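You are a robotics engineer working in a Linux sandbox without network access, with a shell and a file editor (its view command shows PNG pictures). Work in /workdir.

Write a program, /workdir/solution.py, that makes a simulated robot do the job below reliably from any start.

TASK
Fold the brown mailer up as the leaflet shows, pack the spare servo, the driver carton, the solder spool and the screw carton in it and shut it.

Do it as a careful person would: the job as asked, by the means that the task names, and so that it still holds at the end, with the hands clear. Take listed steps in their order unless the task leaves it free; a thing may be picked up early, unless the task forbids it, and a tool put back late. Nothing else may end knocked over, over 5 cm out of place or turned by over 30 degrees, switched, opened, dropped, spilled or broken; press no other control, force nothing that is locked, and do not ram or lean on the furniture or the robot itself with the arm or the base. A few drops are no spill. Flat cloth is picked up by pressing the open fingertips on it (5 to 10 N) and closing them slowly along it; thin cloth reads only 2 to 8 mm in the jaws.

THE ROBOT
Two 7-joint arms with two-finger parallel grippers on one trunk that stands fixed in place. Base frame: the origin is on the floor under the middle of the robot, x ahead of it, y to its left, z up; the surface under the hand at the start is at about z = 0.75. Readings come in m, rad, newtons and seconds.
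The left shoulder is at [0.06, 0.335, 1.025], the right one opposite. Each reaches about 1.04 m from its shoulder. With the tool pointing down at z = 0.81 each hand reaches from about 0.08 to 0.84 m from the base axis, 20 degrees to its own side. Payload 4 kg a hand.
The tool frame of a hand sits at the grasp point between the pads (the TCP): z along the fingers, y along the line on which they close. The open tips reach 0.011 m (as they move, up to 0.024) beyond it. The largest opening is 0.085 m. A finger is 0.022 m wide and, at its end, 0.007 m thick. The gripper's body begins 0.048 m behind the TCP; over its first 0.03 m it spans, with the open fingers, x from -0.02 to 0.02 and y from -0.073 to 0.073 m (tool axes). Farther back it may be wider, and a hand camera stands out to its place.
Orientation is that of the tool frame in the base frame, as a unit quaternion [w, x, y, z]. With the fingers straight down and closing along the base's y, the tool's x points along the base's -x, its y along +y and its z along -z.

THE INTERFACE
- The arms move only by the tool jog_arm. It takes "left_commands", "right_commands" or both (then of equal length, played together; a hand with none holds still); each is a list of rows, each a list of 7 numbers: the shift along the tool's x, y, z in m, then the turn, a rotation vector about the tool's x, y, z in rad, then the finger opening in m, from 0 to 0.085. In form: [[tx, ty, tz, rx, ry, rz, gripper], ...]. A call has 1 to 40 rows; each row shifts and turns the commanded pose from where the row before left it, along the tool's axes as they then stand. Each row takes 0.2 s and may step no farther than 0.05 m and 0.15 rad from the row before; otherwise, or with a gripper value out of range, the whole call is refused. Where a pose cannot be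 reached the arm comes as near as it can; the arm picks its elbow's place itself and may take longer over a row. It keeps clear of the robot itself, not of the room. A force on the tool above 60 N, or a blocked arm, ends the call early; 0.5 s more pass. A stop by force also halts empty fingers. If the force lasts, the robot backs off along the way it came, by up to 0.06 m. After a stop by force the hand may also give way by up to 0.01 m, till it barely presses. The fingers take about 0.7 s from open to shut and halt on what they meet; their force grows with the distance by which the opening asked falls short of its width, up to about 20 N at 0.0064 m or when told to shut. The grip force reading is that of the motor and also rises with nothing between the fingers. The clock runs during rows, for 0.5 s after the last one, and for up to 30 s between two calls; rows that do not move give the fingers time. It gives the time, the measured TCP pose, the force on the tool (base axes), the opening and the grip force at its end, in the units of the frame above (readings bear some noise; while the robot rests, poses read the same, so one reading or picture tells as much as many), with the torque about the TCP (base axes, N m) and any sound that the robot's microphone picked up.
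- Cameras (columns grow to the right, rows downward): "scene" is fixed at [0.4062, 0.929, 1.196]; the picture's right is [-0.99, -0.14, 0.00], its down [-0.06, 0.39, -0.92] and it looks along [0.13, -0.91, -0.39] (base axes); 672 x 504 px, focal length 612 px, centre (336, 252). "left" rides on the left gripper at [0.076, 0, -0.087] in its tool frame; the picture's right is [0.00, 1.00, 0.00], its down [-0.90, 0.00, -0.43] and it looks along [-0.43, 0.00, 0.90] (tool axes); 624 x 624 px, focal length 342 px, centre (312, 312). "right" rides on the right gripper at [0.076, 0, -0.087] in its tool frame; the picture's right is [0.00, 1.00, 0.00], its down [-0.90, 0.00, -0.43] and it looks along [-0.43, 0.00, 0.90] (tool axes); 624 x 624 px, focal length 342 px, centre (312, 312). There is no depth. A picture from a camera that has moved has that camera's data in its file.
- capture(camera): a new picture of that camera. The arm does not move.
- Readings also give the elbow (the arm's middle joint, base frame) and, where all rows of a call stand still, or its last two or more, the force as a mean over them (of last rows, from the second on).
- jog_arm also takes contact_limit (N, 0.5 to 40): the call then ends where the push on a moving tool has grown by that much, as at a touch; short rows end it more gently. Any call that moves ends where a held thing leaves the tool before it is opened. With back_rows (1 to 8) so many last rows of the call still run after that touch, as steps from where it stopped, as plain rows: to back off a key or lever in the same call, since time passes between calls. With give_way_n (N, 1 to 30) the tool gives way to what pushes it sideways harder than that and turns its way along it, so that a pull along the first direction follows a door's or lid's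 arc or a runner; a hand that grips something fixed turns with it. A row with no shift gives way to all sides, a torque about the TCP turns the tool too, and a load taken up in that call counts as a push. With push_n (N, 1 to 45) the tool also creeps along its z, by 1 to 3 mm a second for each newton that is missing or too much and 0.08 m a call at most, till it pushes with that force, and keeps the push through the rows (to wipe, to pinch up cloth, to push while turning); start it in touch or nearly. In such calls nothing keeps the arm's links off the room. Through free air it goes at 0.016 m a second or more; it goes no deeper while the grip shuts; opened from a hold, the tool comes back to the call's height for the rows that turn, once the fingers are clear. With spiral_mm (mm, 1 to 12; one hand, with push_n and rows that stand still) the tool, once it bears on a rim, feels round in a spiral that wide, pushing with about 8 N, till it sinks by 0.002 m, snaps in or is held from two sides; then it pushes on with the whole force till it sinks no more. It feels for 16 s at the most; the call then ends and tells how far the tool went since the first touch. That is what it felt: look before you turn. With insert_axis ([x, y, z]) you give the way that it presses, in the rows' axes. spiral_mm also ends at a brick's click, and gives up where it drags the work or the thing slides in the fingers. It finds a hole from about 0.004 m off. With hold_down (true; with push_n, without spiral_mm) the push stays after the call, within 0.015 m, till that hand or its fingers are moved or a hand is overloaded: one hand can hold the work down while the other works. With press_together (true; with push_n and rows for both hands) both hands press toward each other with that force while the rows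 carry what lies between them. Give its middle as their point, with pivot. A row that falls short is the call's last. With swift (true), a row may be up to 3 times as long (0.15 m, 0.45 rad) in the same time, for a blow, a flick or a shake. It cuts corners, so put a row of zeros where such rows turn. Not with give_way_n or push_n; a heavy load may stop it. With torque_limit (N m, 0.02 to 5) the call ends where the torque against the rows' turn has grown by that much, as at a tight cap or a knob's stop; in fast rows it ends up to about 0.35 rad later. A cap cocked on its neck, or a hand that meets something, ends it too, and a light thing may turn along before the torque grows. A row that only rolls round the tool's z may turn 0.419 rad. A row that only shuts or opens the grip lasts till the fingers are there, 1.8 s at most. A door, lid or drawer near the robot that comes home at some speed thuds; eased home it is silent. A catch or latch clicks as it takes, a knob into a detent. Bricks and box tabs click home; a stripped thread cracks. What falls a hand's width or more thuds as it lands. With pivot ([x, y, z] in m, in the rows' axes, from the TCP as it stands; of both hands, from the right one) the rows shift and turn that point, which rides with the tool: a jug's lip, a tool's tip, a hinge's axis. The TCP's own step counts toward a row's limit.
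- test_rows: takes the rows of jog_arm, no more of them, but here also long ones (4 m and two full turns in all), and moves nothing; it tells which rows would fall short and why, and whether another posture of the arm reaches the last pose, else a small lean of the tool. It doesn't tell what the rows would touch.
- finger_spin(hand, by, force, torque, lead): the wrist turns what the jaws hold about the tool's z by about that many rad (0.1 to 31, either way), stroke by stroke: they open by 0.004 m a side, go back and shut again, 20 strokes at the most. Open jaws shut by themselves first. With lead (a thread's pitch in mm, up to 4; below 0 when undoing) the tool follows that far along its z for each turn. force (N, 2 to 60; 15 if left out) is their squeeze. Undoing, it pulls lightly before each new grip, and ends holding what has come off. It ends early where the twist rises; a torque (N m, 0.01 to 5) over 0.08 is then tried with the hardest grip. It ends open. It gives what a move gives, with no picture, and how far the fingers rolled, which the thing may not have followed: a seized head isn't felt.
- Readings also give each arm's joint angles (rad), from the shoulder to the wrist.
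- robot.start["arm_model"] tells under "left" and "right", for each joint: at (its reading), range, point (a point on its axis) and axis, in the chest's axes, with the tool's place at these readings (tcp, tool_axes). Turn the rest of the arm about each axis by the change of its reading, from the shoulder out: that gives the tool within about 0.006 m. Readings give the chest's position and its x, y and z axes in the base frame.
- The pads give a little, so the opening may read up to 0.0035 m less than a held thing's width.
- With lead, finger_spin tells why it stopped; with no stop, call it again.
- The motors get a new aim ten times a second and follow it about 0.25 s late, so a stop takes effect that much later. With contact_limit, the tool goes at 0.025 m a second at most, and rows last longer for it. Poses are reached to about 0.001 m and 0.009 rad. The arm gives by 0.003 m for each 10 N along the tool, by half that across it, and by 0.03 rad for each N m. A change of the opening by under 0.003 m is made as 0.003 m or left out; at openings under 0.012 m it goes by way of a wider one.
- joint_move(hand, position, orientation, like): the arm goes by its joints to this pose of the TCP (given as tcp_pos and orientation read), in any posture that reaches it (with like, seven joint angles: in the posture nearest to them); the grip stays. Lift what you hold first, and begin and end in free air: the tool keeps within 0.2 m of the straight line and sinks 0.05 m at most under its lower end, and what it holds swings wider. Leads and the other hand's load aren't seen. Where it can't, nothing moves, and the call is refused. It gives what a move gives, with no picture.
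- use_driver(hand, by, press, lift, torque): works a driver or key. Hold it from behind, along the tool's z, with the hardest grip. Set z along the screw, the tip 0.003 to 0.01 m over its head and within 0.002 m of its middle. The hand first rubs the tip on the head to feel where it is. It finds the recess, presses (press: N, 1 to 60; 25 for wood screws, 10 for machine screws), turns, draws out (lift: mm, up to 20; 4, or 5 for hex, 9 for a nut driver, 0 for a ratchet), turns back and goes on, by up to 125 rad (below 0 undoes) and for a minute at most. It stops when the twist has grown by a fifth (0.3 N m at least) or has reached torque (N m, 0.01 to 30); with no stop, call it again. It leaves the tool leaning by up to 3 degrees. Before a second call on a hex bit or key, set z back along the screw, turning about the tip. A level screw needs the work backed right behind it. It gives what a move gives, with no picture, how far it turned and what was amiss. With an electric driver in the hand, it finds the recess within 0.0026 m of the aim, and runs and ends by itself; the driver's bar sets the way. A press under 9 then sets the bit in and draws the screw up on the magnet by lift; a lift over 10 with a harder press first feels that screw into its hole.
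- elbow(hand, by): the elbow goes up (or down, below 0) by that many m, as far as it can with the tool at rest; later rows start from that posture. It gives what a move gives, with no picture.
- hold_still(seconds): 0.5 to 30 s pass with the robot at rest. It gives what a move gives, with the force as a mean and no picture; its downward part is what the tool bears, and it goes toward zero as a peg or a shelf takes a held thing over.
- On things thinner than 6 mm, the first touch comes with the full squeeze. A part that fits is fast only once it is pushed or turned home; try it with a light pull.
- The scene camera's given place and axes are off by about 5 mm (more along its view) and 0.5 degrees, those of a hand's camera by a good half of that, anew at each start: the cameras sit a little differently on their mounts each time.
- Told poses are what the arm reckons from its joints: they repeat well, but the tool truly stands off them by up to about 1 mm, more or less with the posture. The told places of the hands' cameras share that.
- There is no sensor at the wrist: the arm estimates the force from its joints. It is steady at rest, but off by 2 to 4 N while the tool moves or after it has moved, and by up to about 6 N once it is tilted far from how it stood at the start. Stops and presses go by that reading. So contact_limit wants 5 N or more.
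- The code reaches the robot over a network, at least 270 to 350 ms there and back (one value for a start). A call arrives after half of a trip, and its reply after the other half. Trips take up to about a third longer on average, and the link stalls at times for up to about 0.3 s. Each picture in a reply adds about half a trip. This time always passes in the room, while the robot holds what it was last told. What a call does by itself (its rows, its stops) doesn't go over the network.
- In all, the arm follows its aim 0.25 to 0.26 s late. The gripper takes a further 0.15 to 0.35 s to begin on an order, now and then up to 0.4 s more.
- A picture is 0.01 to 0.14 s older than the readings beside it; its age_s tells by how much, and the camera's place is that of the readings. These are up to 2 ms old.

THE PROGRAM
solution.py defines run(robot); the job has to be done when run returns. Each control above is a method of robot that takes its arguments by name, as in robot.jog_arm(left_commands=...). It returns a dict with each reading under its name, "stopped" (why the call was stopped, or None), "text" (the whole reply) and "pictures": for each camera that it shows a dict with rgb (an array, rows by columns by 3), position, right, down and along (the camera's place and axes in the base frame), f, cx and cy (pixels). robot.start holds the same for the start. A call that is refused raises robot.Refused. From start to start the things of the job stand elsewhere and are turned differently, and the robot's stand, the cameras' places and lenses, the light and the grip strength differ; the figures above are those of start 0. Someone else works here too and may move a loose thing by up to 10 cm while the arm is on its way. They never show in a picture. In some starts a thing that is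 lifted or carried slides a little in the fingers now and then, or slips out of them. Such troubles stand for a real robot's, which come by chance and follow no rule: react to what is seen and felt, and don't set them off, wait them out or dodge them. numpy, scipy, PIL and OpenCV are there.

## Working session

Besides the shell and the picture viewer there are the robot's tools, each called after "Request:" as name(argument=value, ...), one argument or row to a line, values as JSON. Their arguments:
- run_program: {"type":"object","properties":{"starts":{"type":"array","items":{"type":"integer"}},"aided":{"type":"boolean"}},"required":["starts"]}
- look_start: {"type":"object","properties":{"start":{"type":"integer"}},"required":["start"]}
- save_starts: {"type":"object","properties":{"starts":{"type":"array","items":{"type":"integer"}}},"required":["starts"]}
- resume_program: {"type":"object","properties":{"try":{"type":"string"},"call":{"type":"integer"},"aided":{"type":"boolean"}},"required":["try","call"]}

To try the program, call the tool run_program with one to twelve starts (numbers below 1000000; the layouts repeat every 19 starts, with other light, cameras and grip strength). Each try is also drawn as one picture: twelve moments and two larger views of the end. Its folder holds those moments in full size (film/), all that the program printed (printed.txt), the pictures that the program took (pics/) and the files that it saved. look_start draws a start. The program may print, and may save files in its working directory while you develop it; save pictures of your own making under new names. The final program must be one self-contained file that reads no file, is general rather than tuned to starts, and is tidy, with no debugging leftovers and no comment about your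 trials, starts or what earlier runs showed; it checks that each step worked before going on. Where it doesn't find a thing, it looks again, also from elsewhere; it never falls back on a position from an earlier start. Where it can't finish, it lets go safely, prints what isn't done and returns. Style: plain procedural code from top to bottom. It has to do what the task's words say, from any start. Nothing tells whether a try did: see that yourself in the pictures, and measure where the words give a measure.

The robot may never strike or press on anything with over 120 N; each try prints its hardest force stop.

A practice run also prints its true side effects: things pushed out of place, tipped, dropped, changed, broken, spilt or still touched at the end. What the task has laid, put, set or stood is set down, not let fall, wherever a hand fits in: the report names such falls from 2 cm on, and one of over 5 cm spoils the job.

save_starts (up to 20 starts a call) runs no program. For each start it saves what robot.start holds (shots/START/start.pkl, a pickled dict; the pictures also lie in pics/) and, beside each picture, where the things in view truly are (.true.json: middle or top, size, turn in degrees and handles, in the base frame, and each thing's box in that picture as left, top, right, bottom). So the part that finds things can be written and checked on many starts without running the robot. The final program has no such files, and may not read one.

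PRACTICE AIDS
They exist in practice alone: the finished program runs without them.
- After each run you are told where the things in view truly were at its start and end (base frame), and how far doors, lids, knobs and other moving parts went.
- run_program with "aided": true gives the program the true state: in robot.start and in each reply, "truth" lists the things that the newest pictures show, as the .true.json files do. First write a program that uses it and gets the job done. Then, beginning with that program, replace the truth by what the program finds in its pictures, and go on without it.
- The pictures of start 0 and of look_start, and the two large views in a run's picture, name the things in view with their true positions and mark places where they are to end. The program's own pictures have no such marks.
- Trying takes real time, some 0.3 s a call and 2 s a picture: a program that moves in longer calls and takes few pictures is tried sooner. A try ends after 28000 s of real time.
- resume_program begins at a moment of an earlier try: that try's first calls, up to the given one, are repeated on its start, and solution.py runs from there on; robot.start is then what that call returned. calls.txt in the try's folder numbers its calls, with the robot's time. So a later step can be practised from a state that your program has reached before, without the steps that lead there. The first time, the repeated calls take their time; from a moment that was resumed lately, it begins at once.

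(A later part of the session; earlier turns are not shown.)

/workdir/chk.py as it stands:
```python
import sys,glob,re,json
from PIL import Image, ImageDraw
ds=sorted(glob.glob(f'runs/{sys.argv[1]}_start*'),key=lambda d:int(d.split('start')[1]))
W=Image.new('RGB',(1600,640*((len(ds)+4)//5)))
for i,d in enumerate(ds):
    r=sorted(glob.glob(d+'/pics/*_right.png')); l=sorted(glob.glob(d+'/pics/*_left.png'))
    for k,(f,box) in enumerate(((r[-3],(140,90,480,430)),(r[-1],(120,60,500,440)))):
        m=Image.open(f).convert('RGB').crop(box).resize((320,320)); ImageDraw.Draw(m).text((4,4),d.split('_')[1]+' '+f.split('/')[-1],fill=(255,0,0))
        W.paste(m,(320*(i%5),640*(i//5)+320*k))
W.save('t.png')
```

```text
truly, at the start (base frame, m): brown mailer middle [0.416, 0.099, 0.751], turned -96.0 degrees; spare servo middle [0.446, -0.197, 0.766], turned -89.0 degrees; brown mailer inside top [0.42, 0.099, 0.753], turned -96.0 degrees; driver carton middle [0.447, -0.281, 0.764], turned -89.0 degrees; solder spool middle [0.356, -0.198, 0.765], turned -89.0 degrees; screw carton middle [0.357, -0.282, 0.764], turned -89.0 degrees; brown mailer back wall middle [0.499, 0.091, 0.751], turned to -0.0 degrees (shut 90.0, open 0.0); brown mailer right back ear middle [0.487, -0.012, 0.751], turned to 0.0 degrees (shut 90.0, open 0.0); brown mailer right outer wall middle [0.405, -0.013, 0.751], turned to -0.0 degrees (shut 90.0, open 0.0); brown mailer right wall top middle [0.402, -0.045, 0.751], turned to 0.0 degrees (shut 90.0, open 0.0); brown mailer lid middle [0.58, 0.082, 0.751], turned to -0.0 degrees (shut 90.0, open 0.0); brown mailer right lid wing middle [0.571, -0.01, 0.751], turned to 0.0 degrees (shut 90.0, open 0.0); brown mailer front wall middle [0.334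, 0.107, 0.751], turned to 0.0 degrees (shut 90.0, open 0.0); brown mailer right front ear middle [0.324, 0.004, 0.751], turned to -0.0 degrees (shut 90.0, open 0.0); brown mailer right inner wall middle [0.398, -0.077, 0.751], turned to 0.0 degrees (shut 90.0, open 0.0); brown mailer left back ear middle [0.508, 0.194, 0.751], turned to 0.0 degrees (shut 90.0, open 0.0)
truly, at the end (base frame, m): brown mailer right wall top middle [0.377, 0.092, 0.809], turned to 91.5 degrees (shut 90.0, open 0.0); brown mailer left wall top middle [0.375, 0.252, 0.809], turned to 92.4 degrees (shut 90.0, open 0.0); brown mailer right outer wall middle [0.377, 0.088, 0.781], turned to 89.5 degrees (shut 90.0, open 0.0); brown mailer left front ear middle [0.344, 0.251, 0.779], turned to 89.5 degrees (shut 90.0, open 0.0); brown mailer left outer wall middle [0.375, 0.255, 0.781], turned to 89.5 degrees (shut 90.0, open 0.0); brown mailer right inner wall middle [0.377, 0.095, 0.781], turned to 87.8 degrees (shut 90.0, open 0.0); brown mailer right lid wing middle [0.378, 0.103, 0.786], turned to 98.0 degrees (shut 90.0, open 0.0); brown mailer left inner wall middle [0.375, 0.248, 0.781], turned to 86.9 degrees (shut 90.0, open 0.0); brown mailer left lid wing middle [0.376, 0.241, 0.786], turned to 98.2 degrees (shut 90.0, open 0.0); brown mailer lid middle [0.376, 0.172, 0.807], turned to 91.3 degrees (shut 90.0, open 0.0); brown mailer front wall middle [0.322, 0.171, 0.78], turned to 89.2 degrees (shut 90.0, open 0.0); brown mailer tuck flap middle [0.325, 0.171, 0.779], turned to 88.3 degrees (shut 90.0, open 0.0); brown mailer back wall middle [0.429, 0.173, 0.781], turned to 91.2 degrees (shut 90.0, open 0.0); picking board middle [0.401, -0.24, 0.753], turned -89.0 degrees
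truly, parts that move: brown mailer back wall turns from 90 (shut) to 0 (open) degrees: -0 at the start, -0 to 154.2 on the way, 91.2 at the end; brown mailer right back ear turns from 90 (shut) to 0 (open) degrees: 0 at the start, -52 to 148.5 on the way, 89.5 at the end; brown mailer right outer wall turns from 90 (shut) to 0 (open) degrees: -0 at the start, -0.1 to 90.5 on the way, 89.5 at the end; brown mailer right wall top turns from 90 (shut) to 0 (open) degrees: 0 at the start, -0.6 to 99.3 on the way, 91.5 at the end; brown mailer lid turns from 90 (shut) to 0 (open) degrees: -0 at the start, -41.6 to 91.3 on the way, 91.3 at the end; brown mailer right lid wing turns from 90 (shut) to 0 (open) degrees: 0 at the start, 0 to 172 on the way, 98 at the end; brown mailer front wall turns from 90 (shut) to 0 (open) degrees: 0 at the start, 0 to 145.9 on the way, 89.2 at the end; brown mailer right front ear turns from 90 (shut) to 0 (open) degrees: -0 at the start, -26.7 to 153 on the way, 89.5 at the end
The mailer is folded, packed and shut.

start 146: the program ran to its end; ended at 870 s after 402 calls; force stops 0; side effects: none; picture: runs/083_start146/film.png
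truly, at the start (base frame, m): brown mailer middle [0.35, 0.163, 0.751], turned 28.0 degrees; spare servo middle [0.285, -0.27, 0.766], turned 95.0 degrees; brown mailer inside top [0.348, 0.167, 0.753], turned 28.0 degrees; driver carton middle [0.278, -0.187, 0.764], turned 95.0 degrees; solder spool middle [0.374, -0.263, 0.765], turned 95.0 degrees; screw carton middle [0.368, -0.179, 0.764], turned 95.0 degrees; orange t-shirt middle [0.615, -0.464, 0.789], its own corners (two of the hem, then the upper outer ends) [[0.62, -0.383, 0.756], [0.638, -0.459, 0.755], [0.517, -0.48, 0.755], [0.688, -0.403, 0.757]], the middle of its top edge [0.563, -0.556, 0.756], 17% lying open; brown mailer right front ear middle [0.479, 0.139, 0.751], turned to -0.0 degrees (shut 90.0, open 0.0); shirt tub middle [0.605, -0.455, 0.79], turned -180.0 degrees; brown mailer right wall top middle [0.478, 0.231, 0.751], turned to 0.0 degrees (shut 90.0, open 0.0); brown mailer right outer wall middle [0.449, 0.216, 0.751], turned to -0.0 degrees (shut 90.0, open 0.0); brown mailer right inner wall middle [0.506, 0.246, 0.751], turned to 0.0 degrees (shut 90.0, open 0.0); brown mailer front wall middle [0.388, 0.09, 0.751], turned to 0.0 degrees (shut 90.0, open 0.0); mailer leaflet middle [0.757, 0.031, 0.883], turned -80.0 degrees; brown mailer right back ear middle [0.403, 0.284, 0.751], turned to 0.0 degrees (shut 90.0, open 0.0); picking board middle [0.326, -0.225, 0.753], turned 95.0 degrees
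truly, at the end (base frame, m): brown mailer right wall top middle [0.386, 0.089, 0.809], turned to 92.4 degrees (shut 90.0, open 0.0); brown mailer left wall top middle [0.379, 0.25, 0.809], turned to 92.3 degrees (shut 90.0, open 0.0); brown mailer right outer wall middle [0.386, 0.086, 0.781], turned to 89.5 degrees (shut 90.0, open 0.0); brown mailer left front ear middle [0.348, 0.248, 0.779], turned to 89.5 degrees (shut 90.0, open 0.0); brown mailer left outer wall middle [0.378, 0.253, 0.781], turned to 89.5 degrees (shut 90.0, open 0.0); brown mailer right inner wall middle [0.385, 0.093, 0.781], turned to 86.9 degrees (shut 90.0, open 0.0); brown mailer right lid wing middle [0.386, 0.101, 0.786], turned to 98.4 degrees (shut 90.0, open 0.0); brown mailer left inner wall middle [0.379, 0.246, 0.781], turned to 87.0 degrees (shut 90.0, open 0.0); brown mailer left lid wing middle [0.38, 0.238, 0.786], turned to 98.3 degrees (shut 90.0, open 0.0); brown mailer lid middle [0.383, 0.169, 0.807], turned to 91.4 degrees (shut 90.0, open 0.0); brown mailer front wall middle [0.328, 0.167, 0.78], turned to 89.3 degrees (shut 90.0, open 0.0); brown mailer tuck flap middle [0.331, 0.167, 0.779], turned to 88.1 degrees (shut 90.0, open 0.0); brown mailer back wall middle [0.435, 0.172, 0.781], turned to 91.1 degrees (shut 90.0, open 0.0); picking board middle [0.326, -0.225, 0.753], turned 95.0 degrees; mailer leaflet middle [0.757, 0.031, 0.883], turned -80.0 degrees
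truly, parts that move: brown mailer right front ear turns from 90 (shut) to 0 (open) degrees: -0 at the start, -21.9 to 151.3 on the way, 89.5 at the end; brown mailer right wall top turns from 90 (shut) to 0 (open) degrees: 0 at the start, -0.6 to 99.3 on the way, 92.4 at the end; brown mailer right outer wall turns from 90 (shut) to 0 (open) degrees: -0 at the start, -0.4 to 90.5 on the way, 89.5 at the end; brown mailer right inner wall turns from 90 (shut) to 0 (open) degrees: 0 at the start, 0 to 108.8 on the way, 86.9 at the end; brown mailer front wall turns from 90 (shut) to 0 (open) degrees: 0 at the start, 0 to 144.2 on the way, 89.3 at the end; brown mailer right back ear turns from 90 (shut) to 0 (open) degrees: 0 at the start, -51.3 to 150 on the way, 90 at the end; brown mailer left front ear turns from 90 (shut) to 0 (open) degrees: -0 at the start, -21.9 to 152.7 on the way, 89.5 at the end; brown mailer back wall turns from 90 (shut) to 0 (open) degrees: -0 at the start, -0 to 154.1 on the way, 91.1 at the end
The mailer is folded, packed and shut.
```

```bash
cd /workdir && python3 chk.py 083; cmp solution.py runs/083_start146/solution.py && echo "solution.py is the tried version"; cat runs/083_start*/printed.txt | sort | uniq -c
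```

```text
solution.py is the tried version
     10 The mailer is folded, packed and shut.
```

View /workdir/t.png

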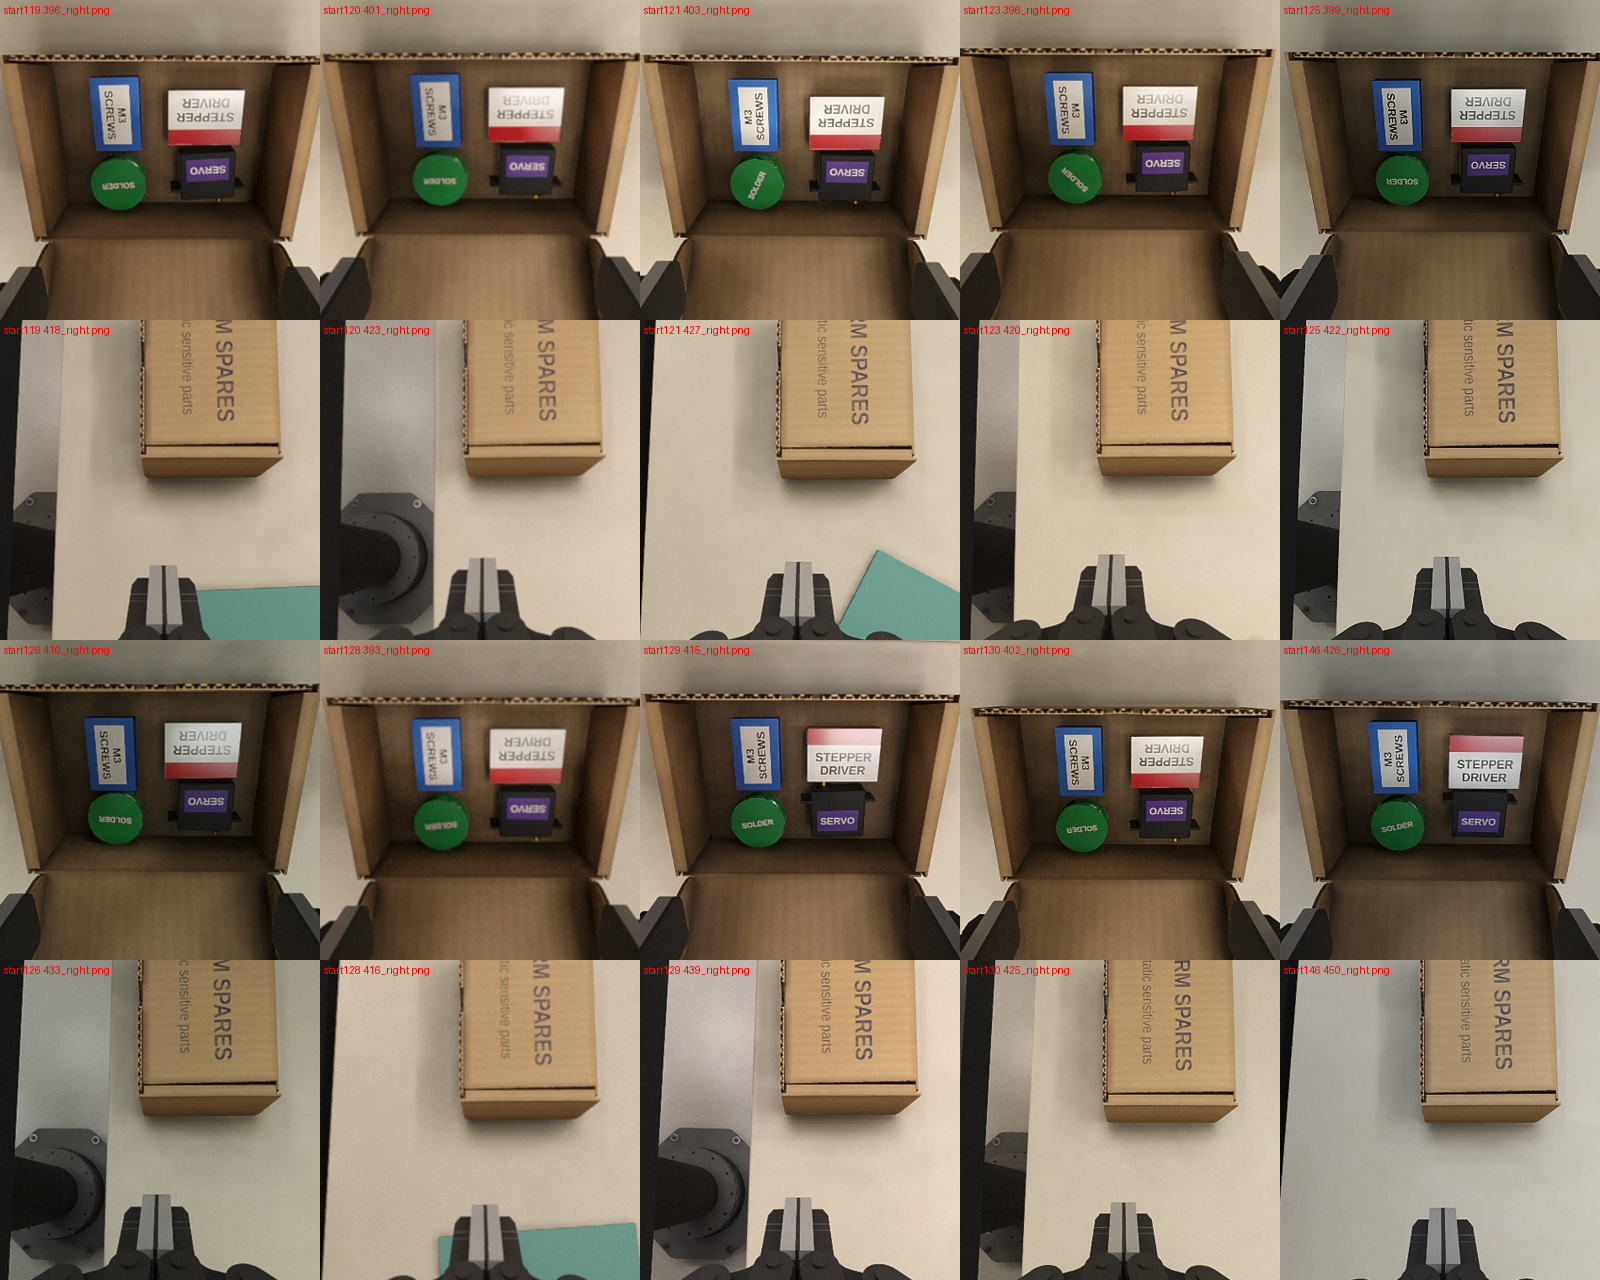

